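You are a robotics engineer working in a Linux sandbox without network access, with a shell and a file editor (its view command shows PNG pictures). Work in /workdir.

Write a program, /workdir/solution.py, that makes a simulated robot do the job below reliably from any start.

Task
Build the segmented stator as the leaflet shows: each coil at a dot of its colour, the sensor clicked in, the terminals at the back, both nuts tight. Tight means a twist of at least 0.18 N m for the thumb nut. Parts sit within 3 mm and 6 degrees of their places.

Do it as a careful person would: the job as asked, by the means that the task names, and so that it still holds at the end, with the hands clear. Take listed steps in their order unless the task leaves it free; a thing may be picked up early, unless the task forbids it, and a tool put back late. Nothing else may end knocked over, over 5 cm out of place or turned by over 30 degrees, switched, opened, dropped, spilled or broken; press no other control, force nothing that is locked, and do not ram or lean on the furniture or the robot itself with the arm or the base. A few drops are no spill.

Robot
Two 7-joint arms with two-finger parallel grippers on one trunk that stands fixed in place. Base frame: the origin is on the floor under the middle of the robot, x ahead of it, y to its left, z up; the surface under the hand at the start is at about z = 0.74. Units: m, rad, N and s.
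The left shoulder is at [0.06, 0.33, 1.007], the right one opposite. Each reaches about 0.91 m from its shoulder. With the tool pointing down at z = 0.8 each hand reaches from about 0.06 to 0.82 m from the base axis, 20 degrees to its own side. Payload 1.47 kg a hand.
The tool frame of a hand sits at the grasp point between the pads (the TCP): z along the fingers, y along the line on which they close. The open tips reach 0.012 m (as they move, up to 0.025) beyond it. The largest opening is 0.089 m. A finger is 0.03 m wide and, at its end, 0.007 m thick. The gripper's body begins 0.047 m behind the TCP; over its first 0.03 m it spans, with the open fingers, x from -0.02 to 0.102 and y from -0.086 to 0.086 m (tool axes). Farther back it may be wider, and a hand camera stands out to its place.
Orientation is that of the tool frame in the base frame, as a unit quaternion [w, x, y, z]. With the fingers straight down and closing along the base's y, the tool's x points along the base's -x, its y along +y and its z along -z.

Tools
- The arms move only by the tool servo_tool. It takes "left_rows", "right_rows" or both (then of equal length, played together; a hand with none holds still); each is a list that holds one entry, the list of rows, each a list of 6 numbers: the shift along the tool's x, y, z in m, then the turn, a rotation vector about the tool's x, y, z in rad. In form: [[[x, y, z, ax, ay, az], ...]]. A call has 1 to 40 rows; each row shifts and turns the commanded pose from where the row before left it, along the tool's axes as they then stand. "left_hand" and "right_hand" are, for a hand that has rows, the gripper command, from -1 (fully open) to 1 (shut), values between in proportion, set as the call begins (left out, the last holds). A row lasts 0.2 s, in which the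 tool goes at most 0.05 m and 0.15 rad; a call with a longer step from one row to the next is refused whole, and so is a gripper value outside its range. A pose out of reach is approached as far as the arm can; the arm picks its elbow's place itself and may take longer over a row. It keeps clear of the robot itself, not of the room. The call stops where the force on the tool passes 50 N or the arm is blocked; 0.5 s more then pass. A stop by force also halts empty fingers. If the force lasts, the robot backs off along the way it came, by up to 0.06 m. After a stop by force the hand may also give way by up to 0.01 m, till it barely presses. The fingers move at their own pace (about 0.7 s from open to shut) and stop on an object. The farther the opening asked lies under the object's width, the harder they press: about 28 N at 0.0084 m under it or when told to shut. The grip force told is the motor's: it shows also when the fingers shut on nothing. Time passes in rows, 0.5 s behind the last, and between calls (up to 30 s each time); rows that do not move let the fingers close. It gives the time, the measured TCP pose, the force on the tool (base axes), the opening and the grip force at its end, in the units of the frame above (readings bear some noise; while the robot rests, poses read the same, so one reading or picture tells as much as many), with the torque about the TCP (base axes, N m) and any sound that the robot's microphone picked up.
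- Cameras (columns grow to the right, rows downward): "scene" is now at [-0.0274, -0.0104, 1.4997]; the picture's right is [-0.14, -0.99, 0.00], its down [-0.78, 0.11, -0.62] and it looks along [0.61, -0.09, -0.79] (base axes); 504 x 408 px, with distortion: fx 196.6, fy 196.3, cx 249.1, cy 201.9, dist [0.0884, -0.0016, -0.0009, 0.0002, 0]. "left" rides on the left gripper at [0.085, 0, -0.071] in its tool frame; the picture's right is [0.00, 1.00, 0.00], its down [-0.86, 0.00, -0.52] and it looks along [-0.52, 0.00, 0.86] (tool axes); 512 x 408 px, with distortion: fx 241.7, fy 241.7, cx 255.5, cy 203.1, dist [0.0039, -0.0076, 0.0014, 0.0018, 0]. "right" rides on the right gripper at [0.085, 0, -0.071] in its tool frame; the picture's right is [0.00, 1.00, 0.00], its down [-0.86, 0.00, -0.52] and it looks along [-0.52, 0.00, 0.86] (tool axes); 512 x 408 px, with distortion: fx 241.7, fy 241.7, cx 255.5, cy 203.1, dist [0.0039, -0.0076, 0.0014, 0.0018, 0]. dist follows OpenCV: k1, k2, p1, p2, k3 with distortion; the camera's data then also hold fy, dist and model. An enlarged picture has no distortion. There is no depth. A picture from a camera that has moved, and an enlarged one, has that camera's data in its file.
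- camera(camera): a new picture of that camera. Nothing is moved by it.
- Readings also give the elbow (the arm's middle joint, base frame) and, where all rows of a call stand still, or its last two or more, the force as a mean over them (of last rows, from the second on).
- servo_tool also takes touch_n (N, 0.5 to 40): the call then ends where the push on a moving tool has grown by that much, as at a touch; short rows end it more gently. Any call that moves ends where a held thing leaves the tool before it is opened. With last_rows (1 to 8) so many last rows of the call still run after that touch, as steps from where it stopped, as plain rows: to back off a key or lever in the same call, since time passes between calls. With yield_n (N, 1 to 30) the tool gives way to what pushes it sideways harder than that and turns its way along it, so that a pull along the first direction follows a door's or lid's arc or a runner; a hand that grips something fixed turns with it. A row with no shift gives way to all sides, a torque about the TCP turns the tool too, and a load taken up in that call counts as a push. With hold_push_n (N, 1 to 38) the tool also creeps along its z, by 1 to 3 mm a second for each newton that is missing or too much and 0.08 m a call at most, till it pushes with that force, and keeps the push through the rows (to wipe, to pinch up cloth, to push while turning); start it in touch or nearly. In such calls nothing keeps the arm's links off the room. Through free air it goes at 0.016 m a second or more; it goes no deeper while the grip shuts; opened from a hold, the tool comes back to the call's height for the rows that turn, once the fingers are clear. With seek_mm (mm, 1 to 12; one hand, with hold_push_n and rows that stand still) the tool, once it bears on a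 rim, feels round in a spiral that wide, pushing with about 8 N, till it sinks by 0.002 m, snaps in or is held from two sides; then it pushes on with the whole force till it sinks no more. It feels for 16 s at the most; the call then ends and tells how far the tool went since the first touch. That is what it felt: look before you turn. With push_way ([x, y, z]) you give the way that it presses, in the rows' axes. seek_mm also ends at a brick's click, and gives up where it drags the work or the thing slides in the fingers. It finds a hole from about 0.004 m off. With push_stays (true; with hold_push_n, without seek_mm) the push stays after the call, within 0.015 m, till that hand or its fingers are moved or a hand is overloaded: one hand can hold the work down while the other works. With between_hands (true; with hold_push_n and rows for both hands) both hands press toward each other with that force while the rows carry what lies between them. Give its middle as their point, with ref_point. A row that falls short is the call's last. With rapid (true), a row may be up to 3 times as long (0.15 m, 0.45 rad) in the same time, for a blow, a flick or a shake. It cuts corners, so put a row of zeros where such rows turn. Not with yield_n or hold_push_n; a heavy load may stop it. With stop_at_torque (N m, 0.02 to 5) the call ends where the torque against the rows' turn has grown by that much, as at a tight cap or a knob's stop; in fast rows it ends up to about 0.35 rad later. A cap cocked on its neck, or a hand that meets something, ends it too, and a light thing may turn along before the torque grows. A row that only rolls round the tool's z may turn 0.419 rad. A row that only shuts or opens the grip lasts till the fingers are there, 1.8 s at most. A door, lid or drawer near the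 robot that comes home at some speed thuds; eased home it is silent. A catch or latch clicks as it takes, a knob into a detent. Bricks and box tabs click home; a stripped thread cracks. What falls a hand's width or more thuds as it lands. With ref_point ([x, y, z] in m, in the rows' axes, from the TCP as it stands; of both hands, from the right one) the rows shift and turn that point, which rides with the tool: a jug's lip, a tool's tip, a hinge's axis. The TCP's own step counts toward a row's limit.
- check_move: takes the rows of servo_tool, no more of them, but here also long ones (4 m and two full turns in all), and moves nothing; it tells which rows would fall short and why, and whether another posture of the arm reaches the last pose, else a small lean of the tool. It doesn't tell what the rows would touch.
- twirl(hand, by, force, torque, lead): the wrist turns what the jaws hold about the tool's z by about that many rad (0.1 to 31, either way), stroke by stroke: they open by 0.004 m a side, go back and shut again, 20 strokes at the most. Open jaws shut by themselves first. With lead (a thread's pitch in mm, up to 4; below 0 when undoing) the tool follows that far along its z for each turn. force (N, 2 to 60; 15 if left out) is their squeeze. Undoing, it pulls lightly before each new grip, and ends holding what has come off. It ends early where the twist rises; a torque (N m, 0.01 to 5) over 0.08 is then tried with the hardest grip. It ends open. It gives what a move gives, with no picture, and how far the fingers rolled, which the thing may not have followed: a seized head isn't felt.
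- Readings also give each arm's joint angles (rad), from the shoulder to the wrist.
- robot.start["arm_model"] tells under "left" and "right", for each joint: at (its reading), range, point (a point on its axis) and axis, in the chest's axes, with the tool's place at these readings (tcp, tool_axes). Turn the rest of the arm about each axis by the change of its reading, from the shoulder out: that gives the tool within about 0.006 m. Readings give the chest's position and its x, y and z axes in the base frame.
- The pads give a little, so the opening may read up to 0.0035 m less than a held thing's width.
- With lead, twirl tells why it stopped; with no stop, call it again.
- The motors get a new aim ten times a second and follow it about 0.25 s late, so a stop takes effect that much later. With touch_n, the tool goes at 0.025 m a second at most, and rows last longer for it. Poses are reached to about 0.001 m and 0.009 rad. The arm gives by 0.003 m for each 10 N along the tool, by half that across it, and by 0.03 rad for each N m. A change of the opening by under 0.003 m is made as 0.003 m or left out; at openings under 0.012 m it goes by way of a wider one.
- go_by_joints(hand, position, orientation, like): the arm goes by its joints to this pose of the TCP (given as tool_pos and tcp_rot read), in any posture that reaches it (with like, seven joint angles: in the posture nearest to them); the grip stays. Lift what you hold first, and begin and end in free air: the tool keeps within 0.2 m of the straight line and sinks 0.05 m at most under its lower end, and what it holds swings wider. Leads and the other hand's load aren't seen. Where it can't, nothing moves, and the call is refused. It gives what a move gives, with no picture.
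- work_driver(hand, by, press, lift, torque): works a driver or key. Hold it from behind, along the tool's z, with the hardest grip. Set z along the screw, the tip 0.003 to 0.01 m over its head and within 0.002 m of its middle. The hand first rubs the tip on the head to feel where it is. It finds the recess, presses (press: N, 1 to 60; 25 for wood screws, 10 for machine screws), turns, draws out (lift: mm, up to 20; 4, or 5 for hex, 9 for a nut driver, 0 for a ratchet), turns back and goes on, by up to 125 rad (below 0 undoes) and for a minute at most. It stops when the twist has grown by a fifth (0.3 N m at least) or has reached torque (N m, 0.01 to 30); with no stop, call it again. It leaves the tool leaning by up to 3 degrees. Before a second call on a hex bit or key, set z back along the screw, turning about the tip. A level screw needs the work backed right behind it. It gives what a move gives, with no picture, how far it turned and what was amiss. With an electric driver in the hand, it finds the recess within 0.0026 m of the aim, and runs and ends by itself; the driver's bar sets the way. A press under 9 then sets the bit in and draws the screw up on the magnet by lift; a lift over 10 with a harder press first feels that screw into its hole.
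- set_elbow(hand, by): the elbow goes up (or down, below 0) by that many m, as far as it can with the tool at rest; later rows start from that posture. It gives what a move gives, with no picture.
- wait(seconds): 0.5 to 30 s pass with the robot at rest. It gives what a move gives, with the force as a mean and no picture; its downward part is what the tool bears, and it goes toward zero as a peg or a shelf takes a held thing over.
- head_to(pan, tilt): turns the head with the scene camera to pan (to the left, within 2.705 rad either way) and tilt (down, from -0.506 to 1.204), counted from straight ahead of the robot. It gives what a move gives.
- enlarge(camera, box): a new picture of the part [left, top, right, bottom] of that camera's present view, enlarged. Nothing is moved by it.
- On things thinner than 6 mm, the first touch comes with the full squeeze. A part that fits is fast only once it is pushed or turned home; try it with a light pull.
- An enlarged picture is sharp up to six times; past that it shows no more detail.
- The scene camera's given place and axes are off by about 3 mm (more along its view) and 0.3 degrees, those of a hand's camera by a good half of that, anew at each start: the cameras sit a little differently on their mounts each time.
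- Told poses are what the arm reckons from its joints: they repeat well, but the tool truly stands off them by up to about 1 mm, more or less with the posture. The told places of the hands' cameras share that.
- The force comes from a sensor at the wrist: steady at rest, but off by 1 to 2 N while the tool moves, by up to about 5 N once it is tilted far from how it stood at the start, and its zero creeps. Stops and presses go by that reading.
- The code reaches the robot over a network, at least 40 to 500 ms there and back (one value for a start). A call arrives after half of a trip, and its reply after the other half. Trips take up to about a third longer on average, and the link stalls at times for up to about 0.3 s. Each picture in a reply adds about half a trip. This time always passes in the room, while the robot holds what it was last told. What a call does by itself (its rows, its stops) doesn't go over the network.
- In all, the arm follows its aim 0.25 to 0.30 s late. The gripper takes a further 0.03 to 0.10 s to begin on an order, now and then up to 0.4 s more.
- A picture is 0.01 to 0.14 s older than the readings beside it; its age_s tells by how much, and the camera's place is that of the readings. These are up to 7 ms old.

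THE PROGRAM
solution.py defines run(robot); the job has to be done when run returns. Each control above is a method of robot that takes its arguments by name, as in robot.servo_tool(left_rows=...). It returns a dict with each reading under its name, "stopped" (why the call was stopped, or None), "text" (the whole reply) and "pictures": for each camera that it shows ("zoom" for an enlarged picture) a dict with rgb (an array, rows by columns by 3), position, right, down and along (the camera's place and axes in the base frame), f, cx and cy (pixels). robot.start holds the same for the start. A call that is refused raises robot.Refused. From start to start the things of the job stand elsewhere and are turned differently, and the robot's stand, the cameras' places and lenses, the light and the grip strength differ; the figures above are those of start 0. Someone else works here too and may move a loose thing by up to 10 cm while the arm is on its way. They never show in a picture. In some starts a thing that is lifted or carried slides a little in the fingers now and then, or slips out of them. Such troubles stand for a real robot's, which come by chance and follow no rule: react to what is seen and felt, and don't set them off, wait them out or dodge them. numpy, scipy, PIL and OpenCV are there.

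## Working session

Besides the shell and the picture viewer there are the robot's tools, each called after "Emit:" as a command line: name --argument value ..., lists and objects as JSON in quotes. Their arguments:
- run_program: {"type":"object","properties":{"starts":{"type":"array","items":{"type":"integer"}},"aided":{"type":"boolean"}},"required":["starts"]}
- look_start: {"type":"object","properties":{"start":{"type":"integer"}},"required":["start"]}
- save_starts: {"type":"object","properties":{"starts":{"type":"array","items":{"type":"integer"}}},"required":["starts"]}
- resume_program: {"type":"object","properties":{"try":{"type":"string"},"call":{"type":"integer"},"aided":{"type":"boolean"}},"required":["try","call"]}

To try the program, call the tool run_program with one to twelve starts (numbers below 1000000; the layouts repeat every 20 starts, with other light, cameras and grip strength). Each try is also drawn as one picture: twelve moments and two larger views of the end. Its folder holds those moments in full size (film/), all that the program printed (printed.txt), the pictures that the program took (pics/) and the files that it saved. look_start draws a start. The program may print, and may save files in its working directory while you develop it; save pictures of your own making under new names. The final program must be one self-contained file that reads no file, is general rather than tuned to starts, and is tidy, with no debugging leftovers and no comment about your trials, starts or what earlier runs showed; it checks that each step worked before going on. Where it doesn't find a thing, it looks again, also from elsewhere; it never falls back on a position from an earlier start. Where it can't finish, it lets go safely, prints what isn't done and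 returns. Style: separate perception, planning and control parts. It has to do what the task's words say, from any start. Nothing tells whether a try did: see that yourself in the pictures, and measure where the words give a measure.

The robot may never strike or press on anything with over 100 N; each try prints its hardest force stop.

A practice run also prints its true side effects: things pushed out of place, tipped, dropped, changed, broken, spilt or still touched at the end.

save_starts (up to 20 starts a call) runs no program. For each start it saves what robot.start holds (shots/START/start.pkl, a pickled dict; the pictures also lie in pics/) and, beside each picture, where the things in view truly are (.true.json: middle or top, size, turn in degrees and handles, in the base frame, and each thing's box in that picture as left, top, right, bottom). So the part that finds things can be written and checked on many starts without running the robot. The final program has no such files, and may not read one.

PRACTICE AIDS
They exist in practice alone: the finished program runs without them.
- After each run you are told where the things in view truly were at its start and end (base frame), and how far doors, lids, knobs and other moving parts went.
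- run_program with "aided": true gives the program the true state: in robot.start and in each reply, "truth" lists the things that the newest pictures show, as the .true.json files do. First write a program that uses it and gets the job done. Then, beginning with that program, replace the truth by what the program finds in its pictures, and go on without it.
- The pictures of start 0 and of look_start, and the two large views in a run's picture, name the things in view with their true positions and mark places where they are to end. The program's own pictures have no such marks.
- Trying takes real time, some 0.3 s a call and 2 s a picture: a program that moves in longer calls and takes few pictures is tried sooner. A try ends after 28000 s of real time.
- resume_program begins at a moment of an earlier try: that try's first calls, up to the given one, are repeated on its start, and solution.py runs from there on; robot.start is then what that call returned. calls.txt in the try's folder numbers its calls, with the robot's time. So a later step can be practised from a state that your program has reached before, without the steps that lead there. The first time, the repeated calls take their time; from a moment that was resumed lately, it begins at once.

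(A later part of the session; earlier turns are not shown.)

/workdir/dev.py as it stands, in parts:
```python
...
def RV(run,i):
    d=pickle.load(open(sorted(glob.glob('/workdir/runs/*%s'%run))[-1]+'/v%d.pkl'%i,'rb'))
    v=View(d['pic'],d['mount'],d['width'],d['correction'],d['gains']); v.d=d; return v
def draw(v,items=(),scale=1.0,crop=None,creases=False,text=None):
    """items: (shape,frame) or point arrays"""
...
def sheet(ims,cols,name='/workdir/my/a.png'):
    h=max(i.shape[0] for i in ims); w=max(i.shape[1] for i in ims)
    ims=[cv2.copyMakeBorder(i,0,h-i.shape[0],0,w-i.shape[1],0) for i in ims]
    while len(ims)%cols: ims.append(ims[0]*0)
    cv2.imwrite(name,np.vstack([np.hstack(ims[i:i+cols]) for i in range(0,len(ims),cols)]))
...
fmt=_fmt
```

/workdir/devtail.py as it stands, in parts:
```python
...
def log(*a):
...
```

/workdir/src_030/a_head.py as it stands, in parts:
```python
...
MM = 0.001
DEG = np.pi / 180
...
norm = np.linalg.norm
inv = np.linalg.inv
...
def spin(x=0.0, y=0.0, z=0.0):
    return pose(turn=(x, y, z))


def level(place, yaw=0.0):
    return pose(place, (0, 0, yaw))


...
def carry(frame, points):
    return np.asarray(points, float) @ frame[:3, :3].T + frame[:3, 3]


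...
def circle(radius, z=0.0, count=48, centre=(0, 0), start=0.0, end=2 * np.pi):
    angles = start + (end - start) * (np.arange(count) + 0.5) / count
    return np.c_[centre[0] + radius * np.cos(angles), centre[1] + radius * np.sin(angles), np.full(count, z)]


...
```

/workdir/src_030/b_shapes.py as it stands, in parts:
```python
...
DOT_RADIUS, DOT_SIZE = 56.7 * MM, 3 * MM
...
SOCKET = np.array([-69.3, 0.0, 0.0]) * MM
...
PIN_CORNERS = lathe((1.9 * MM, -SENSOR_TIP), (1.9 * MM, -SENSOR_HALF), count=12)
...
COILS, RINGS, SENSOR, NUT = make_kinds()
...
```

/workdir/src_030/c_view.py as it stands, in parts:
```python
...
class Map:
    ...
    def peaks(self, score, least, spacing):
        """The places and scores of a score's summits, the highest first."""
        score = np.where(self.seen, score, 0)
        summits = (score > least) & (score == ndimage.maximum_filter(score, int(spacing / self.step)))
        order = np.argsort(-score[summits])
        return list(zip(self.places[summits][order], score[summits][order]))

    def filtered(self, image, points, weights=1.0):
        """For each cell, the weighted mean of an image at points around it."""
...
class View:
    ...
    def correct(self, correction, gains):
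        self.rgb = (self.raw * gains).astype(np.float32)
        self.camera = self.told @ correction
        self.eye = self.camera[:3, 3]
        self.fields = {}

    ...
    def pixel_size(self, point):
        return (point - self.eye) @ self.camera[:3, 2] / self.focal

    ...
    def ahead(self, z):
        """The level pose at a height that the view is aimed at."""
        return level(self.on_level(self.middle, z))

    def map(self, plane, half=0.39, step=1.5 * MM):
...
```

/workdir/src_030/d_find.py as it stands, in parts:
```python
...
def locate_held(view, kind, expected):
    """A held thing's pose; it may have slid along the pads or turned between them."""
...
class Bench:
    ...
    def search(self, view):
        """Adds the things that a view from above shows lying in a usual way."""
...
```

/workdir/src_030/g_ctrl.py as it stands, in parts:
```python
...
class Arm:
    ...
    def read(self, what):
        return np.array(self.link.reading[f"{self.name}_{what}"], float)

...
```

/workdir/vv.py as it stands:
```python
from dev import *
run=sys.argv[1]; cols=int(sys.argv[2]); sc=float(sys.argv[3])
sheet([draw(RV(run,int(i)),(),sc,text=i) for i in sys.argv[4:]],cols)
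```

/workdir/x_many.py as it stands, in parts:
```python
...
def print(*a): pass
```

```bash
cd /workdir; for r in 413 417 418 419 402 415; do echo == $r; awk '/STATE sensor/{p=1} /STATE black/{p=0} p' runs/030_start$r/log.txt | grep -v check | head -24 | sed -E 's/\[(-?[0-9.]+, ){6}-?[0-9.]+\]//' | cut -c1-150; done
```

```text
== 413
[492 c298 v58] STATE sensor
[499 c304 v60] seen sensor <[277.0, -88.4, 746.6] y-84.7 t92.2> 0.93 [0.07, 0.55, -2.92]
[499 c304 v60] post None
[509 c308 v60] grip sensor left 1.00 1.42 left 2.02 width 13.60 [0.3, -0.6, 5.4] 
[518 c312 v61] held 1.00 [1.28, 0.47, 0.7] [0.2, 4.04, 0.18] 13.60 
[520 c314 v61] put [0.0, 0.0] height 0.00 left 18.82 [-0.4, -0.2, -0.1] [-0.29, 0.63]
[524 c316 v61] put [0.0, 0.0] height 0.00 left 18.42 [-0.4, 0.3, -0.2] [1.41, -1.07]
[526 c318 v61] put [0.8, 0.0] height 0.00 left 2.42 [-0.5, -0.3, 0.9] [-0.99, -0.47]
[536 c324 v61] press -21.45 [-1.5, 0.7, 4.5] []
[536 c324 v61] TROUBLE the sensor is not felt in its socket
[563 c342 v69] found sensor <[364.0, -100.6, 746.9] y-176.7 t89.3> 0.91 [0.3639, -0.1014, 0.7477]
[580 c350 v73] found thumb nut <[287.0, -47.3, 755.5] y-62.5 t0.2> 0.97 [0.2879, -0.0474, 0.7537]
[597 c355 v75] seen sensor <[365.1, -100.6, 746.1] y-176.1 t88.8> 0.95 [1.08, -0.04, -0.88]
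[597 c355 v75] post <[322.1, -120.1, 763.7] y0.0 t0.0>
[609 c359 v75] grip sensor left 1.67 3.00 left 0.24 width 13.60 [-0.5, -0.4, -0.4] 
[616 c363 v76] held 0.7083 [0.5, 0.51, 1.15] [0.03, 0.06, -0.04] 13.60 
[619 c365 v76] put [0.0, 0.0] height 2.50 left 1.13 [2.0, -0.5, 0.0] [-0.07, 0.09]
[626 c369 v76] late [-0.24, -0.9, 1.25]
[627 c370 v76] then [-0.04, -0.5, 1.35]
[631 c372 v76] press 0.8532 [-0.2, -0.2, 0.0] ['heard: snap']
== 417
[605 c298 v58] STATE sensor
[615 c304 v60] seen sensor <[378.1, -103.9, 746.2] y14.1 t90.9> 0.8456 [-0.08, 0.85, -3.61]
[615 c304 v60] post <[421.1, -100.4, 762.8] y0.0 t0.0>
[628 c308 v60] grip sensor left 1.00 1.42 left -0.71 width 14.10 [0.9, -0.3, 0.5] 
[638 c312 v61] held 0.96 [-0.19, -0.09, 1.32] [-0.25, 2.6, -0.25] 14.10 
[641 c314 v61] put [0.0, 0.0] height 0.00 left 19.00 [0.8, 0.0, 0.6] [0.04, -0.29]
[644 c316 v61] put [0.0, 0.0] height 0.00 left 18.70 [1.3, -0.2, 0.9] [-0.26, -0.39]
[647 c318 v61] put [0.8, 0.0] height 0.00 left 19.00 [0.9, 0.6, 1.2] [-0.56, 0.62]
[650 c320 v61] put [-0.8, 0.0] height 0.00 left 18.50 [1.0, 0.1, 0.1] [0.44, 0.61]
[651 c322 v62] held 0.93 [0.88, 0.19, 0.56] [0.03, 0.35, 0.02] 14.10 
[655 c324 v62] put [0.0, 0.0] height 0.00 left 17.53 [0.8, 0.1, 0.4] [0.2, -0.78]
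[658 c326 v62] put [0.0, 0.8] height 0.00 left 2.53 [0.5, 0.3, 0.6] [-1.6, 0.52]
[666 c330 v62] late [1.39, -0.41, 0.55]
[667 c331 v62] then [1.09, -0.51, 0.35]
[672 c333 v62] press -21.35 [-0.8, 1.5, 3.8] ['heard: thud']
[672 c333 v62] TROUBLE the sensor is not felt in its socket
[764 c376 v82] found thumb nut <[520.4, 40.0, 753.4] y-96.3 t22.8> 0.8963 [0.5175, 0.0372, 0.7544]
[926 c448 v118] TROUBLE no sensor was found
[1152 c552 v170] TROUBLE no sensor was found
[1374 c656 v222] TROUBLE no sensor was found
[1600 c760 v274] TROUBLE no sensor was found
== 418
[514 c298 v58] STATE sensor
[523 c304 v60] seen sensor <[270.3, -164.4, 746.6] y102.7 t88.9> 0.92 [-1.93, 1.22, -3.57]
[523 c304 v60] post None
[534 c308 v60] grip sensor left 1.67 2.99 left -0.07 width 14.10 [0.1, -0.2, 0.4] 
[542 c312 v61] held 0.97 [2.94, -0.32, 3.39] [0.28, 18.89, 0.29] 14.10 
[542 c312 v61] dots 3 [0.47, -0.12, 0.22] -0.02 0.12
[545 c314 v61] put [0.0, 0.0] height 0.00 left 2.50 [-1.7, -0.1, 4.3] [-0.6, -0.88]
[556 c320 v61] press -21.60 [-1.3, 1.0, 4.0] []
[556 c320 v61] TROUBLE the sensor is not felt in its socket
[584 c338 v69] found sensor <[360.6, -162.8, 750.2] y-2.4 t90.8> 0.92 [0.3598, -0.1622, 0.7509]
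[597 c343 v71] seen sensor <[361.2, -162.6, 749.8] y173.2 t88.7> 0.90 [0.55, 0.17, -0.41]
[597 c343 v71] post <[349.2, -131.1, 762.9] y0.0 t0.0>
[618 c347 v71] grip sensor left 2.95 4.00 left 0.20 width 14.10 [0.0, -0.3, 0.4] 
[628 c351 v72] held 0.8846 [2.82, -0.15, -1.53] [-0.19, 0.37, 0.19] 14.10 
[628 c351 v72] dots 3 [0.09, 0.41, 0.17] -0.05 0.06
[630 c353 v72] put [0.0, 0.0] height 4.00 left 12.73 [-0.9, 0.0, 0.5] [-0.37, -0.35]
[633 c355 v72] put [0.0, 0.0] height 4.00 left 0.23 [-0.1, -0.4, 0.4] [-0.47, 0.25]
[644 c361 v72] press 1.50 [-0.3, -0.3, 2.6] []
[649 c364 v72] press 0.50 [-0.1, -0.1, 0.8] ['heard: snap']
== 419
[1075 c511 v162] STATE sensor
[1085 c517 v164] seen sensor <[433.5, -12.2, 749.7] y-143.2 t89.6> 0.8760 [-0.13, -0.11, 0.26]
[1085 c517 v164] post <[437.0, -46.7, 764.4] y0.0 t0.0>
[1104 c521 v164] grip sensor left 1.95 2.90 left -0.04 width 14.10 [1.3, -0.5, 0.0] 
[1115 c525 v165] held 0.8889 [-0.14, -0.27, -0.97] [0.31, -14.92, -0.25] 14.10 
[1119 c527 v165] put [0.0, 0.0] height 0.00 left 17.65 [0.9, -0.5, 0.0] [0.85, 0.09]
[1122 c529 v165] put [0.0, 0.0] height 0.00 left 4.85 [0.9, -0.5, -0.1] [-0.65, 0.19]
[1125 c531 v165] put [0.8, 0.0] height 0.00 left 2.05 [-0.7, -0.6, 3.3] [-0.95, -0.61]
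[1137 c537 v165] press -6.08 [1.6, 4.0, 21.5] []
[1137 c537 v165] TROUBLE the sensor is not felt in its socket
[1167 c555 v173] found sensor <[527.9, -64.8, 795.1] y178.1 t89.6> 0.8388 [0.5275, -0.0639, 0.7944]
[1186 c561 v175] seen sensor <[527.9, -64.5, 793.4] y-0.3 t89.7> 1.00 [0.04, 0.23, -1.67]
[1186 c561 v175] post None
[1197 c565 v175] grip sensor right 2.62 4.39 left 0.92 width 13.60 [-0.2, 0.9, -0.4] 
[1208 c569 v176] held 1.00 [0.67, -0.18, 1.26] [0.04, 18.39, 0.04] 13.60 
[1208 c569 v176] dots 3 [-0.19, -0.5, 0.04] -0.02 0.04
[1212 c571 v176] put [0.0, 0.0] height 0.00 left 1.63 [-0.4, 0.8, -0.8] [-0.4, -0.91]
[1221 c575 v176] late [1.03, 1.84, -0.68]
[1222 c576 v176] then [1.03, 1.84, -0.68]
[1227 c578 v176] press -21.68 [-1.6, 0.2, 4.4] []
[1227 c578 v176] TROUBLE the sensor is not felt in its socket
[1259 c596 v184] found sensor <[472.6, -80.2, 751.0] y-33.2 t179.6> 0.95 [0.4722, -0.0797, 0.7501]
[1278 c601 v186] seen sensor <[472.5, -80.2, 750.6] y-18.1 t178.9> 0.99 [-0.02, -0.01, -0.46]
[1278 c601 v186] post None
== 402
[485 c300 v60] STATE sensor
[492 c306 v62] seen sensor <[345.3, -33.8, 746.0] y-94.5 t88.7> 0.94 [-0.28, 0.76, -3.31]
[492 c306 v62] post None
[506 c310 v62] grip sensor left 1.00 1.42 left -0.06 width 14.10 [0.3, 0.0, 0.2] 
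[517 c313 v62] late [0.18, -1.73, 0.59]
[518 c314 v62] then [-0.22, -1.63, 0.39]
[519 c316 v63] held 1.00 [1.59, -0.1, -1.81] [0.03, 0.08, -0.03] 14.10 
[519 c316 v63] dots 4 [-0.23, 0.04, -0.29] -0.05 0.13
[522 c318 v63] put [0.0, 0.0] height 0.00 left 2.70 [-1.8, 2.1, 4.5] [-0.99, -0.93]
[533 c324 v63] press 0.26 [0.5, 0.1, 0.7] ['heard: snap']
== 415
[509 c298 v58] STATE sensor
[516 c304 v60] seen sensor <[276.0, -85.8, 747.0] y-100.6 t91.3> 0.98 [1.01, 0.7, -2.58]
[516 c304 v60] post <[324.5, -107.8, 763.8] y0.0 t0.0>
[527 c308 v60] grip sensor left 1.00 1.42 left -0.15 width 13.70 [-0.2, 0.3, 0.1] 
[536 c312 v61] held 0.96 [1.47, 0.39, -0.12] [-0.03, 0.02, 0.03] 13.70 
[538 c314 v61] put [0.0, 0.0] height 0.00 left 19.84 [-0.1, 0.5, -0.3] [0.61, 0.57]
[541 c316 v61] put [0.0, 0.0] height 0.00 left 2.64 [-1.2, 1.2, 5.8] [-0.59, -0.73]
[552 c322 v61] press 1.91 [-0.1, 0.5, 2.3] []
[557 c325 v61] press 0.51 [0.5, 1.4, 1.6] ['heard: snap']
```

```bash
cd /workdir; cat > t20.py <<'E'
from dev import *
import sys
ims=[]
for run,i in (('030_start413',61),('030_start417',61),('030_start417',62),('030_start418',61),('030_start419',165),('030_start419',176),('030_start402',63),('030_start415',61)):
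    v=RV(run,i); n,it,w=v.d['held']; exp=v.tool@it
    f=locate_held(v,SENSOR,exp)
    H=v.d['housing']
    ims.append(draw(v,[(SENSOR.shape,f.frame),carry(f.frame,PIN_CORNERS),carry(H,circle(2*MM,0,12,SOCKET))],2.0,crop=420,text='%s %d'%(run[-3:],i)))
    print(run,i,round(f.support,2),fmt(inv(H)@f.frame),v.pixel_size(f.frame[:3,3])*1000)
sheet(ims,4)
E
python t20.py; for b in 021 022 023 025 026; do for r in runs/${b}_*; do awk '/STATE sensor/{p=1} /STATE black/{p=0} p' $r/log.txt | grep -E "put|press|held|TROUBLE" | sed -E 's/^\[[^]]*\] //; s/put \[[^]]*\] height (\S+) left (\S+) .*/p\1:\2/; s/held (\S+) \[[^]]*\] \[[^,]*, ([^,]*),.*/h\1:\2/; s/press (\S+) .*/P\1/' | tr '\n' ' ' | cut -c1-200; echo $r; done; done
```

```text
030_start413 61 1.0 <[-67.7, 0.5, 41.7] y-179.9 t4.2> 0.22726995304748546
030_start417 61 0.96 <[-69.7, -0.2, 40.0] y179.8 t2.6> 0.23600192999140152
030_start417 62 0.93 <[-69.4, -1.1, 41.8] y180.0 t0.6> 0.24357791998010161
030_start418 61 0.97 <[-65.3, -0.4, 40.8] y180.0 t18.7> 0.20621323899569063
030_start419 165 0.89 <[-69.6, 0.6, 42.0] y180.0 t14.8> 0.16856344254812156
030_start419 176 1.0 <[-67.3, 0.4, 41.3] y-150.2 t18.2> 0.19312893200910722
030_start402 63 1.0 <[-71.9, -1.6, 41.8] y-179.8 t0.1> 0.1617968292886516
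030_start415 61 0.96 <[-70.1, 0.8, 40.6] y-149.9 t0.3> 0.1756514809388913
runs/021_start100
h0.7407:0.22 p0.00:1.93 P0.39 
runs/021_start105
runs/021_start110
h0.8929:0.06 p0.50:1.01 P0.38 
runs/021_start117
runs/022_start100
runs/022_start105
runs/022_start110
runs/022_start117
runs/023_start102
runs/023_start111
h0.8929:0.2 p0.00:2.23 P0.38 
runs/025_start201
h0.8889:0.17 p1.50:16.34 p1.50:16.04 p1.50:-0.06 P0.38 
runs/025_start206
h0.94:-0.29 p0.50:11.29 h0.8846:-0.02 p0.50:18.06 p0.50:1.06 P0.36 
runs/025_start208
TROUBLE the left hand did not get to [ 0.308 -0.185  0.888] TROUBLE the left hand did not get to [ 0.309 -0.184  0.888] TROUBLE the left hand did not get to [ 0.308 -0.184  0.888] TROUBLE the left han
runs/025_start212
h0.96:0.85 p0.00:1.56 P0.26 
runs/026_start300
h0.8889:0.02 p0.50:0.99 P0.25 
runs/026_start303
TROUBLE the fingers met something 20 mm over their place at the sensor h1.00:0.56 p2.00:0.06 h0.8966:0.64 p0.00:1.48 P0.64 
runs/026_start304
h1.00:0.24 p0.00:3.68 p0.00:3.68 P0.46 
runs/026_start305
h0.56:0.17 TROUBLE the sensor can't be put in place as it is held h1.00:0.62 p2.00:0.36 h0.96:-0.12 p0.00:18.77 p0.00:1.77 P0.29 
runs/026_start307
h0.7308:0.46 p0.00:0.27 P0.50 
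runs/026_start310
h0.56:-0.45 p0.00:2.18 h0.53:1.83 p3.50:15.92 p3.50:15.72 p3.50:15.82 p3.50:4.92 h0.7600:-0.06 p3.50:7.57 p3.50:7.97 P0.39 
runs/026_start312
h0.65:-0.14 p0.00:1.76 h1.00:1.26 p0.00:19.15 p0.00:2.25 P0.03 
runs/026_start314
```

View /workdir/my/a.png

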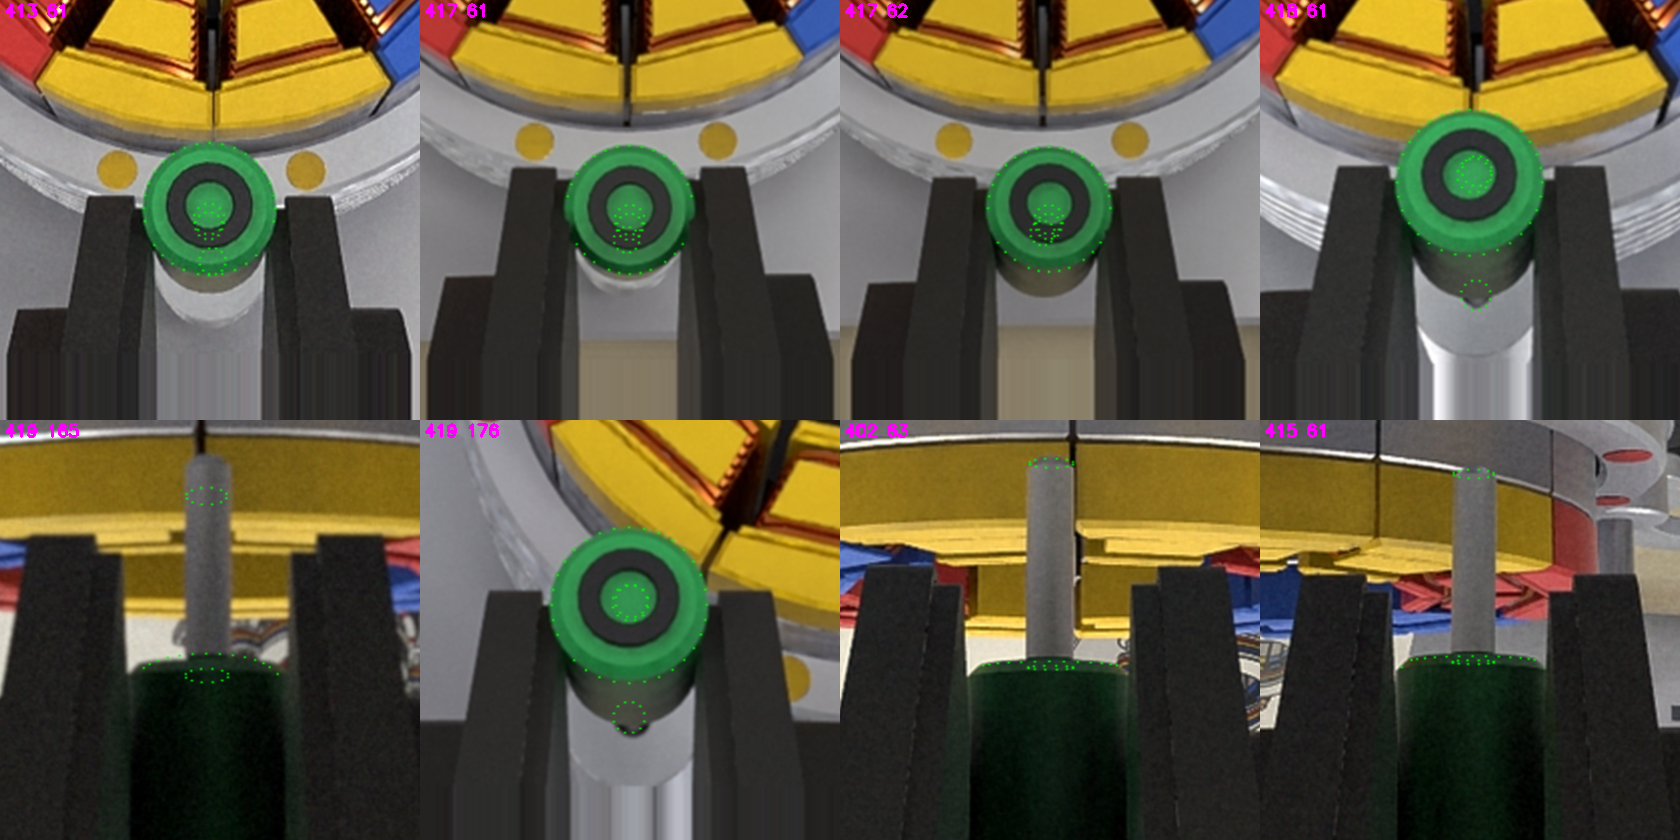

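```bash
cd /workdir; grep -E "^== |^stopped|refus" runs/030_start408/texts.txt | cut -c1-170 | head -20; cat runs/030_start408/printed.txt; ls runs/030_start408/v*.pkl | wc -l; python vv.py 030_start408 4 0.8 0 1 2 3 4 5 6 7
```

```text
== c1 go_by_joints {'hand': 'left', 'position': [0.25, 0.66, 1.08], 'orientation': [6.054476678419262e-17, 0.14943813247359922, 0.9887710779360424, -9.15044653021757e-18]
== c2 go_by_joints {'hand': 'right', 'position': [0.36, -0.2, 1.06], 'orientation': [5.849748867581718e-17, 0.2955202066613396, 0.955336489125606, -1.8095393758558695e-17
== c3 go_by_joints {'hand': 'right', 'position': [0.5047086467135988, -0.08746552823465403, 1.0035532108329746], 'orientation': [0.14094241402404742, 0.8182337752876917, 
== c4 enlarge {'camera': 'right', 'box': [4, 4, 508, 404]}
== c5 go_by_joints {'hand': 'right', 'position': [0.525020193817396, -0.3644034412840875, 1.0035532108329746], 'orientation': [-0.19976516071232966, -0.6386338258308886, 
== c6 enlarge {'camera': 'right', 'box': [4, 4, 508, 404]}
== c7 go_by_joints {'hand': 'right', 'position': [0.4840910597900098, 0.14830726511970205, 1.0035532108329746], 'orientation': [-0.008679668601718494, 0.9632604892671934,
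== c8 enlarge {'camera': 'right', 'box': [4, 4, 508, 404]}
== c9 go_by_joints {'hand': 'right', 'position': [0.33905778401205894, -0.09078115457630034, 1.0035532108329743], 'orientation': [0.11972018990993064, 0.8612365518266346,
== c10 enlarge {'camera': 'right', 'box': [4, 4, 508, 404]}
== c11 go_by_joints {'hand': 'right', 'position': [0.3677926815478423, -0.3649059627190951, 1.0035532108329746], 'orientation': [-0.20653839983948852, -0.6098557791632617
== c12 enlarge {'camera': 'right', 'box': [4, 4, 508, 404]}
== c13 go_by_joints {'hand': 'right', 'position': [0.38955345728651775, 0.12953269678747112, 1.0035532108329746], 'orientation': [-0.2552973997654829, 0.2791557933990195,
== c14 enlarge {'camera': 'right', 'box': [4, 4, 508, 404]}
== c15 go_by_joints {'hand': 'right', 'position': [0.6680901275395152, -0.086081387464187, 1.0035532108329746], 'orientation': [0.1522685132545855, 0.7912960643943565, -0
== c16 enlarge {'camera': 'right', 'box': [4, 4, 508, 404]}
== c17 go_by_joints {'hand': 'right', 'position': [0.683640151518108, -0.36423595890695737, 1.0035532108329746], 'orientation': [-0.19631034296831099, -0.6524707925563857
== c18 enlarge {'camera': 'right', 'box': [4, 4, 508, 404]}
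== c19 go_by_joints {'hand': 'right', 'position': [0.6442336506300916, 0.15361740115680855, 1.0035532108329746], 'orientation': [0.011040675047540444, 0.9629449101462106,
== c20 enlarge {'camera': 'right', 'box': [4, 4, 508, 404]}
Stopped: the housing was not found.
Not done: the whole stator.
18
```

View /workdir/my/a.png

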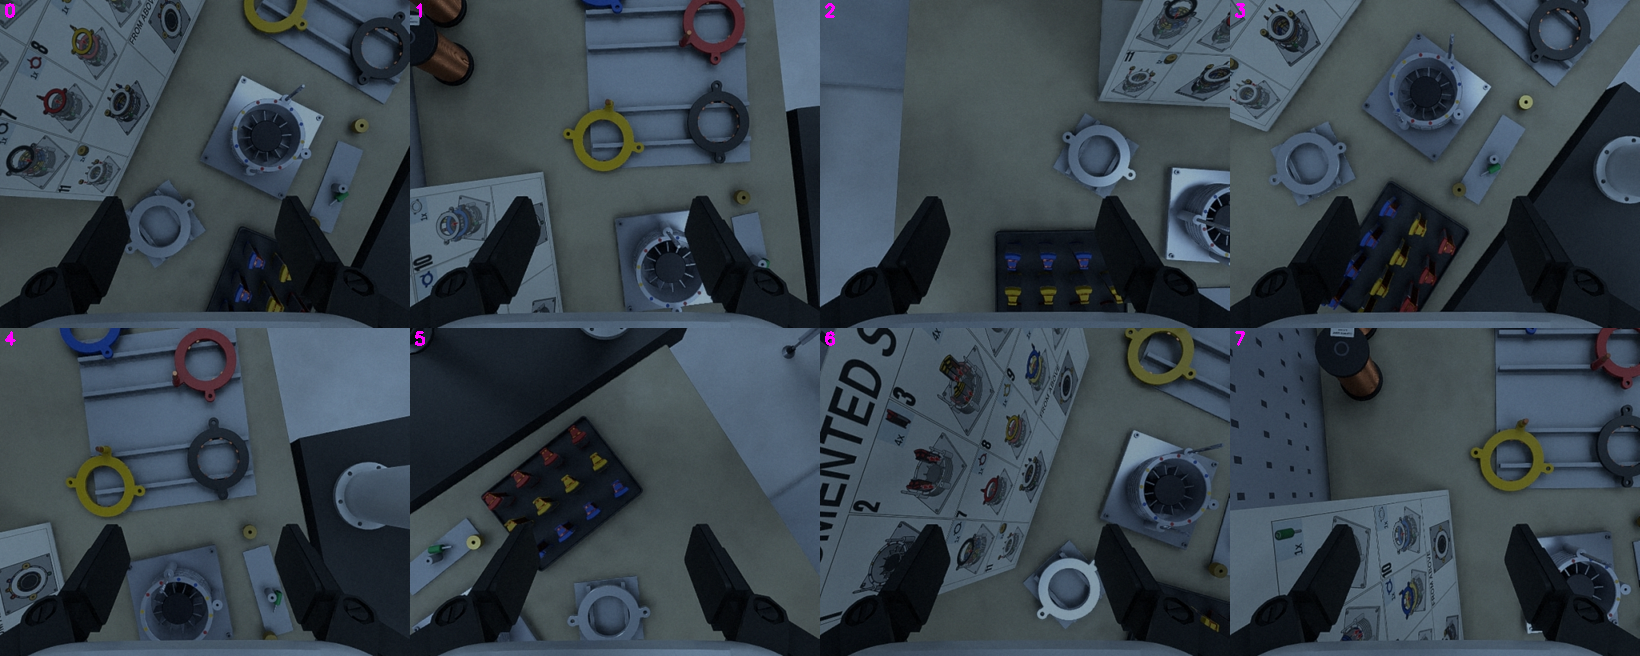

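Emit:
save_starts --starts '[500,501,502,503,504,505,506,507,508,509,510,511,512,513,514,515,516,517,518,519]'

```text
shots/500: start.pkl, pics/000_scene.true.json, pics/000_right.true.json, pics/000_left.true.json
shots/501: start.pkl, pics/000_scene.true.json, pics/000_right.true.json, pics/000_left.true.json
shots/502: start.pkl, pics/000_scene.true.json, pics/000_right.true.json, pics/000_left.true.json
shots/503: start.pkl, pics/000_scene.true.json, pics/000_right.true.json, pics/000_left.true.json
shots/504: start.pkl, pics/000_scene.true.json, pics/000_right.true.json, pics/000_left.true.json
shots/505: start.pkl, pics/000_scene.true.json, pics/000_right.true.json, pics/000_left.true.json
shots/506: start.pkl, pics/000_scene.true.json, pics/000_right.true.json, pics/000_left.true.json
shots/507: start.pkl, pics/000_scene.true.json, pics/000_right.true.json, pics/000_left.true.json
shots/508: start.pkl, pics/000_scene.true.json, pics/000_right.true.json, pics/000_left.true.json
shots/509: start.pkl, pics/000_scene.true.json, pics/000_right.true.json, pics/000_left.true.json
shots/510: start.pkl, pics/000_scene.true.json, pics/000_right.true.json, pics/000_left.true.json
shots/511: start.pkl, pics/000_scene.true.json, pics/000_right.true.json, pics/000_left.true.json
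shots/512: start.pkl, pics/000_scene.true.json, pics/000_right.true.json, pics/000_left.true.json
shots/513: start.pkl, pics/000_scene.true.json, pics/000_right.true.json, pics/000_left.true.json
shots/514: start.pkl, pics/000_scene.true.json, pics/000_right.true.json, pics/000_left.true.json
shots/515: start.pkl, pics/000_scene.true.json, pics/000_right.true.json, pics/000_left.true.json
shots/516: start.pkl, pics/000_scene.true.json, pics/000_right.true.json, pics/000_left.true.json
shots/517: start.pkl, pics/000_scene.true.json, pics/000_right.true.json, pics/000_left.true.json
shots/518: start.pkl, pics/000_scene.true.json, pics/000_right.true.json, pics/000_left.true.json
shots/519: start.pkl, pics/000_scene.true.json, pics/000_right.true.json, pics/000_left.true.json
```

Emit:
save_starts --starts '[520,521,522,523,524,525,526,527,528,529,530,531,532,533,534,535,536,537,538,539]'

```text
shots/520: start.pkl, pics/000_scene.true.json, pics/000_right.true.json, pics/000_left.true.json
shots/521: start.pkl, pics/000_scene.true.json, pics/000_right.true.json, pics/000_left.true.json
shots/522: start.pkl, pics/000_scene.true.json, pics/000_right.true.json, pics/000_left.true.json
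shots/523: start.pkl, pics/000_scene.true.json, pics/000_right.true.json, pics/000_left.true.json
shots/524: start.pkl, pics/000_scene.true.json, pics/000_right.true.json, pics/000_left.true.json
shots/525: start.pkl, pics/000_scene.true.json, pics/000_right.true.json, pics/000_left.true.json
shots/526: start.pkl, pics/000_scene.true.json, pics/000_right.true.json, pics/000_left.true.json
shots/527: start.pkl, pics/000_scene.true.json, pics/000_right.true.json, pics/000_left.true.json
shots/528: start.pkl, pics/000_scene.true.json, pics/000_right.true.json, pics/000_left.true.json
shots/529: start.pkl, pics/000_scene.true.json, pics/000_right.true.json, pics/000_left.true.json
shots/530: start.pkl, pics/000_scene.true.json, pics/000_right.true.json, pics/000_left.true.json
shots/531: start.pkl, pics/000_scene.true.json, pics/000_right.true.json, pics/000_left.true.json
shots/532: start.pkl, pics/000_scene.true.json, pics/000_right.true.json, pics/000_left.true.json
shots/533: start.pkl, pics/000_scene.true.json, pics/000_right.true.json, pics/000_left.true.json
shots/534: start.pkl, pics/000_scene.true.json, pics/000_right.true.json, pics/000_left.true.json
shots/535: start.pkl, pics/000_scene.true.json, pics/000_right.true.json, pics/000_left.true.json
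shots/536: start.pkl, pics/000_scene.true.json, pics/000_right.true.json, pics/000_left.true.json
shots/537: start.pkl, pics/000_scene.true.json, pics/000_right.true.json, pics/000_left.true.json
shots/538: start.pkl, pics/000_scene.true.json, pics/000_right.true.json, pics/000_left.true.json
shots/539: start.pkl, pics/000_scene.true.json, pics/000_right.true.json, pics/000_left.true.json
```

Emit:
save_starts --starts '[540,541,542,543,544,545,546,547,548,549,550,551,552,553,554,555,556,557,558,559]'

```text
shots/540: start.pkl, pics/000_scene.true.json, pics/000_right.true.json, pics/000_left.true.json
shots/541: start.pkl, pics/000_scene.true.json, pics/000_right.true.json, pics/000_left.true.json
shots/542: start.pkl, pics/000_scene.true.json, pics/000_right.true.json, pics/000_left.true.json
shots/543: start.pkl, pics/000_scene.true.json, pics/000_right.true.json, pics/000_left.true.json
shots/544: start.pkl, pics/000_scene.true.json, pics/000_right.true.json, pics/000_left.true.json
shots/545: start.pkl, pics/000_scene.true.json, pics/000_right.true.json, pics/000_left.true.json
shots/546: start.pkl, pics/000_scene.true.json, pics/000_right.true.json, pics/000_left.true.json
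shots/547: start.pkl, pics/000_scene.true.json, pics/000_right.true.json, pics/000_left.true.json
shots/548: start.pkl, pics/000_scene.true.json, pics/000_right.true.json, pics/000_left.true.json
shots/549: start.pkl, pics/000_scene.true.json, pics/000_right.true.json, pics/000_left.true.json
shots/550: start.pkl, pics/000_scene.true.json, pics/000_right.true.json, pics/000_left.true.json
shots/551: start.pkl, pics/000_scene.true.json, pics/000_right.true.json, pics/000_left.true.json
shots/552: start.pkl, pics/000_scene.true.json, pics/000_right.true.json, pics/000_left.true.json
shots/553: start.pkl, pics/000_scene.true.json, pics/000_right.true.json, pics/000_left.true.json
shots/554: start.pkl, pics/000_scene.true.json, pics/000_right.true.json, pics/000_left.true.json
shots/555: start.pkl, pics/000_scene.true.json, pics/000_right.true.json, pics/000_left.true.json
shots/556: start.pkl, pics/000_scene.true.json, pics/000_right.true.json, pics/000_left.true.json
shots/557: start.pkl, pics/000_scene.true.json, pics/000_right.true.json, pics/000_left.true.json
shots/558: start.pkl, pics/000_scene.true.json, pics/000_right.true.json, pics/000_left.true.json
shots/559: start.pkl, pics/000_scene.true.json, pics/000_right.true.json, pics/000_left.true.json
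```

Emit:
save_starts --starts '[560,561,562,563,564,565,566,567,568,569,570,571,572,573,574,575,576,577,578,408]'

```text
shots/560: start.pkl, pics/000_scene.true.json, pics/000_right.true.json, pics/000_left.true.json
shots/561: start.pkl, pics/000_scene.true.json, pics/000_right.true.json, pics/000_left.true.json
shots/562: start.pkl, pics/000_scene.true.json, pics/000_right.true.json, pics/000_left.true.json
shots/563: start.pkl, pics/000_scene.true.json, pics/000_right.true.json, pics/000_left.true.json
shots/564: start.pkl, pics/000_scene.true.json, pics/000_right.true.json, pics/000_left.true.json
shots/565: start.pkl, pics/000_scene.true.json, pics/000_right.true.json, pics/000_left.true.json
shots/566: start.pkl, pics/000_scene.true.json, pics/000_right.true.json, pics/000_left.true.json
shots/567: start.pkl, pics/000_scene.true.json, pics/000_right.true.json, pics/000_left.true.json
shots/568: start.pkl, pics/000_scene.true.json, pics/000_right.true.json, pics/000_left.true.json
shots/569: start.pkl, pics/000_scene.true.json, pics/000_right.true.json, pics/000_left.true.json
shots/570: start.pkl, pics/000_scene.true.json, pics/000_right.true.json, pics/000_left.true.json
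shots/571: start.pkl, pics/000_scene.true.json, pics/000_right.true.json, pics/000_left.true.json
shots/572: start.pkl, pics/000_scene.true.json, pics/000_right.true.json, pics/000_left.true.json
shots/573: start.pkl, pics/000_scene.true.json, pics/000_right.true.json, pics/000_left.true.json
shots/574: start.pkl, pics/000_scene.true.json, pics/000_right.true.json, pics/000_left.true.json
shots/575: start.pkl, pics/000_scene.true.json, pics/000_right.true.json, pics/000_left.true.json
shots/576: start.pkl, pics/000_scene.true.json, pics/000_right.true.json, pics/000_left.true.json
shots/577: start.pkl, pics/000_scene.true.json, pics/000_right.true.json, pics/000_left.true.json
shots/578: start.pkl, pics/000_scene.true.json, pics/000_right.true.json, pics/000_left.true.json
shots/408: start.pkl, pics/000_scene.true.json, pics/000_right.true.json, pics/000_left.true.json
```

```bash
cd /workdir; cat > t21.py <<'E'
from dev import *
rows=[]
for s in [408]+list(range(500,579)):
    st=pickle.load(open('shots/%d/start.pkl'%s,'rb'))
    for cam in ('left','right'):
        im=np.float32(st['pictures'][cam]['rgb']); H,W,_=im.shape
        palm=np.median(im[-10:-2,150:360].reshape(-1,3),axis=0)
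        g=im.mean(axis=2); noise=1.48*np.median(np.abs(g-cv2.medianBlur(g,3))[20:250]); 
        sharp=np.percentile(np.abs(cv2.Laplacian(g,-1)),99.5)/np.percentile(np.abs(cv2.Sobel(g,-1,1,0))/8,99.5)
        rows.append((s,cam,np.median(g[:300]),np.log(palm[0]/palm[2]),np.log(palm[1]**2/palm[0]/palm[2])/2,palm.mean(),np.std((g-cv2.GaussianBlur(g,(0,0),1.5))[-10:-2,150:360]),sharp,(im.max(axis=2)>250).mean()))
A=np.array([r[2:] for r in rows])
names='median r/b green palm noise sharp clipped'.split()
for i,n in enumerate(names):
    o=np.argsort(A[:,i]); print(n,np.percentile(A[:,i],[0,5,50,95,100]).round(2),'low',[(rows[j][0],rows[j][1][0]) for j in o[:4]],'high',[(rows[j][0],rows[j][1][0]) for j in o[-4:]])
print([np.round(r[2:],2) for r in rows[:2]])
E
python t21.py; grep -h " cal " runs/02[1-9]*/log.txt runs/030*/log.txt | python -c "
import sys,re,numpy as np
G=np.array([eval(re.findall(r'\[[^\[\]]*\]',l)[4]) for l in sys.stdin]); print(len(G),G.min(0),G.max(0),np.percentile(np.log(G[:,2]/G[:,0]),[0,50,100]))"
```

```text
median [ 71.67 110.13 135.33 158.77 167.  ] low [(408, 'r'), (563, 'l'), (500, 'r'), (555, 'r')] high [(566, 'l'), (534, 'l'), (577, 'r'), (545, 'l')]
r/b [-0.39 -0.16 -0.03  0.09  0.16] low [(408, 'r'), (526, 'l'), (566, 'l'), (503, 'r')] high [(545, 'r'), (524, 'r'), (532, 'l'), (508, 'r')]
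green [-0.06 -0.04 -0.02  0.01  0.03] low [(550, 'r'), (504, 'l'), (560, 'l'), (571, 'l')] high [(538, 'r'), (408, 'r'), (531, 'l'), (531, 'r')]
palm [ 78.    98.28 134.5  173.68 199.33] low [(408, 'r'), (528, 'r'), (558, 'l'), (561, 'l')] high [(573, 'r'), (548, 'r'), (519, 'r'), (574, 'r')]
noise [ 0.51  0.59  2.89 11.63 19.11] low [(548, 'l'), (565, 'r'), (513, 'r'), (521, 'l')] high [(501, 'r'), (561, 'r'), (518, 'r'), (574, 'r')]
sharp [0.98 1.17 1.71 2.81 3.35] low [(508, 'l'), (526, 'l'), (523, 'r'), (537, 'l')] high [(501, 'r'), (528, 'r'), (561, 'r'), (546, 'r')]
clipped [0.   0.   0.   0.   0.02] low [(408, 'l'), (408, 'r'), (500, 'l'), (500, 'r')] high [(568, 'r'), (541, 'l'), (501, 'l'), (566, 'l')]
[array([132.67,  -0.15,  -0.02, 157.33,   1.28,   2.81,   0.  ]), array([71.67, -0.39,  0.02, 78.  ,  2.85,  1.93,  0.  ])]
82 [0.7925 0.7873 0.7562] [1.81 1.8  1.7 ] [-0.25131443 -0.08076787  0.09684983]
```

```bash
cd /workdir; python - <<'E'
from dev import *
ims=[]
for s,c in ((408,'right'),(563,'left'),(500,'right'),(545,'left'),(508,'left'),(526,'left'),(566,'left'),(546,'right')):
    st=pickle.load(open('shots/%d/start.pkl'%s,'rb')); im=np.ascontiguousarray(np.uint8(st['pictures'][c]['rgb'])[...,::-1]); im=cv2.resize(im,None,fx=0.75,fy=0.75,interpolation=cv2.INTER_AREA)
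    cv2.putText(im,'%d %s'%(s,c),(4,16),0,0.55,(255,0,255),2); ims.append(im)
sheet(ims,4)
E
```

```text
(no output)
```

View /workdir/my/a.png

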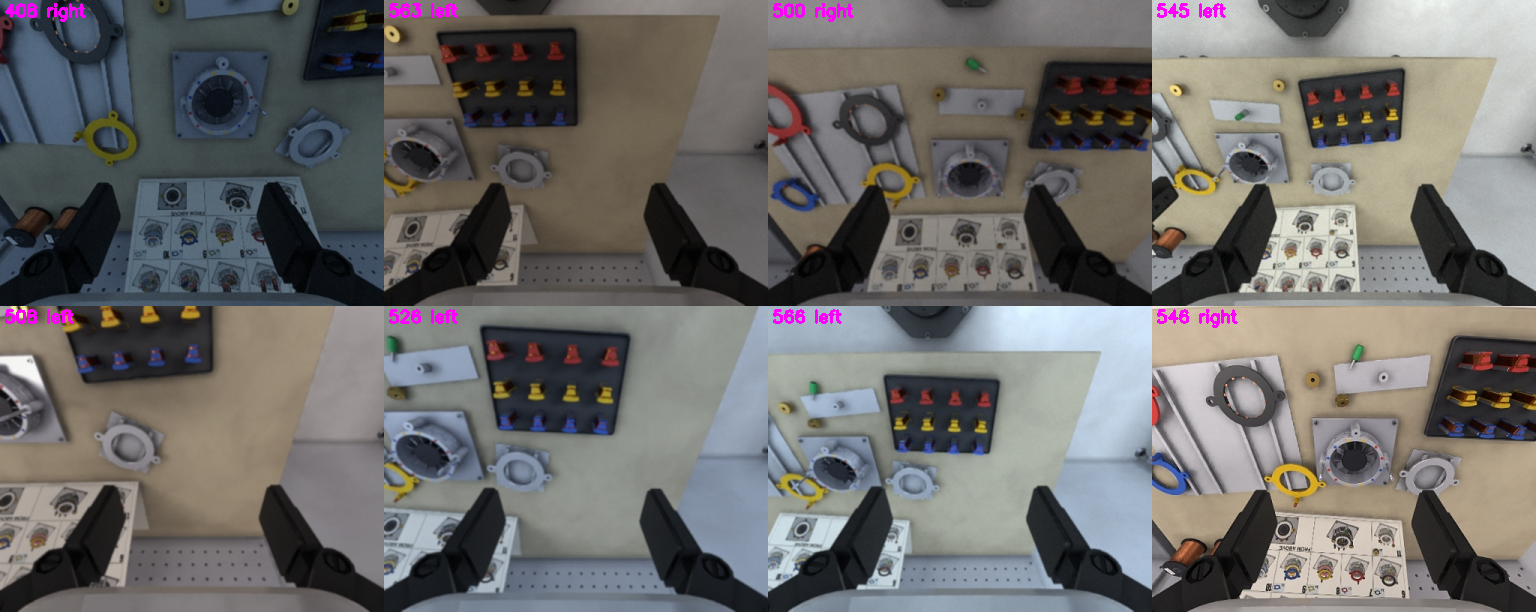

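```bash
cd /workdir; cat > t22.py <<'E'
from dev import *
import re
def scores(view,near,half,step,new):
    plan = view.map(level(near[:3, 3]), half, step)
    if new:
        logs = np.log(plan.rgb + 0.15 * np.median(view.rgb))
        tints = np.uint8(np.clip(128 + 100 * (logs - logs.mean(axis=2, keepdims=True)), 0, 255))
        spots = norm(np.float32(tints) - cv2.medianBlur(tints, int(7 * MM / step) * 2 + 1), axis=2)
        spots = cv2.GaussianBlur(np.clip(spots / new - 0.3, 0, 1), (0, 0), 1.5 * MM / step)
    else:
        chroma = plan.rgb.max(axis=2) - plan.rgb.min(axis=2)
        spots = cv2.morphologyEx(chroma, cv2.MORPH_TOPHAT, np.ones((int(11 * MM / step),) * 2, np.uint8))
        spots = cv2.GaussianBlur(np.clip(spots / 40 - 0.3, 0, 1), (0, 0), 1.5 * MM / step)
    found = []
    for yaw in np.arange(-15, 15, 1.5) * DEG:
        points = carry(spin(z=yaw - 7.5 * DEG), circle(DOT_RADIUS, 0, 24))
        score = plan.filtered(spots, points, np.resize([-2.0, 2.0], 24))
        found += [(height, place) for place, height in plan.peaks(score, 0.05, 0.05)[:4]]
    return found
for d in sorted(glob.glob('runs/030*')+glob.glob('runs/026*')):
    run=d.split('/')[1]; v=RV(run,0); v.correct(np.eye(4),1.0)
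    L=open(d+'/log.txt').read(); m=re.search(r'cal right \[([^,]*), ([^,]*),',L); H=np.array([float(m[1]),float(m[2])]) if m else np.array([0.445,-0.21])
    out=[]
    for new in (0,12,18,25):
        f=scores(v,v.ahead(0.788),0.39,1.5*MM,new)
        out.append('%.2f/%.2f'%(max([h for h,p in f if norm(p[:2]-H)<0.01]+[0]),max([h for h,p in f if norm(p[:2]-H)>0.01]+[0])))
    v=RV(run,2 if m else 3); v.correct(np.eye(4),1.0)
    for new in (0,12,18,25):
        f=scores(v,level((*H,0.788)),0.085,0.7*MM,new)
        out.append('%.2f/%.2f'%(max([h for h,p in f if norm(p[:2]-H)<0.01]+[0]),max([h for h,p in f if norm(p[:2]-H)>0.01]+[0])))
    print(run[-3:],*out)
E
python t22.py
```

```text
300 0.00/0.17 0.00/0.21 0.00/0.16 0.00/0.14 0.57/0.14 0.84/0.20 0.75/0.16 0.62/0.14
303 0.74/0.16 0.94/0.25 0.86/0.21 0.73/0.17 0.88/0.21 0.93/0.21 0.91/0.21 0.88/0.19
304 0.30/0.18 0.56/0.20 0.51/0.18 0.44/0.16 0.40/0.17 0.89/0.24 0.79/0.20 0.63/0.15
305 0.61/0.17 0.90/0.23 0.77/0.20 0.57/0.15 0.87/0.15 0.92/0.19 0.90/0.17 0.87/0.15
307 0.64/0.20 0.87/0.23 0.75/0.19 0.60/0.16 0.88/0.20 0.93/0.22 0.91/0.21 0.89/0.20
310 0.50/0.16 0.88/0.24 0.74/0.16 0.53/0.12 0.85/0.18 0.92/0.18 0.90/0.16 0.87/0.15
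312 0.48/0.21 0.86/0.30 0.73/0.27 0.59/0.20 0.81/0.15 0.90/0.19 0.87/0.17 0.85/0.15
314 0.77/0.22 0.81/0.29 0.68/0.21 0.53/0.15 0.90/0.18 0.92/0.19 0.90/0.17 0.88/0.16
402 0.20/0.14 0.36/0.18 0.26/0.14 0.16/0.11 0.38/0.09 0.83/0.17 0.62/0.14 0.40/0.10
408 0.11/0.13 0.87/0.28 0.75/0.27 0.60/0.23 0.09/0.00 0.93/0.20 0.86/0.16 0.74/0.14
409 0.73/0.24 0.91/0.27 0.82/0.25 0.68/0.19 0.88/0.15 0.93/0.18 0.91/0.16 0.89/0.15
411 0.52/0.23 0.82/0.28 0.66/0.24 0.46/0.21 0.87/0.15 0.92/0.19 0.90/0.17 0.87/0.15
413 0.74/0.24 0.92/0.22 0.82/0.20 0.66/0.16 0.88/0.16 0.92/0.18 0.90/0.16 0.88/0.15
415 0.76/0.25 0.92/0.23 0.83/0.23 0.68/0.18 0.88/0.15 0.92/0.18 0.90/0.16 0.88/0.15
416 0.67/0.15 0.80/0.20 0.76/0.17 0.70/0.15 0.88/0.16 0.92/0.19 0.90/0.17 0.88/0.16
417 0.77/0.21 0.80/0.24 0.75/0.22 0.68/0.19 0.92/0.15 0.93/0.19 0.91/0.17 0.89/0.16
418 0.60/0.24 0.90/0.27 0.78/0.24 0.60/0.20 0.85/0.17 0.91/0.19 0.88/0.16 0.85/0.15
419 0.64/0.20 0.79/0.25 0.72/0.21 0.60/0.16 0.87/0.16 0.92/0.19 0.90/0.17 0.88/0.16
```

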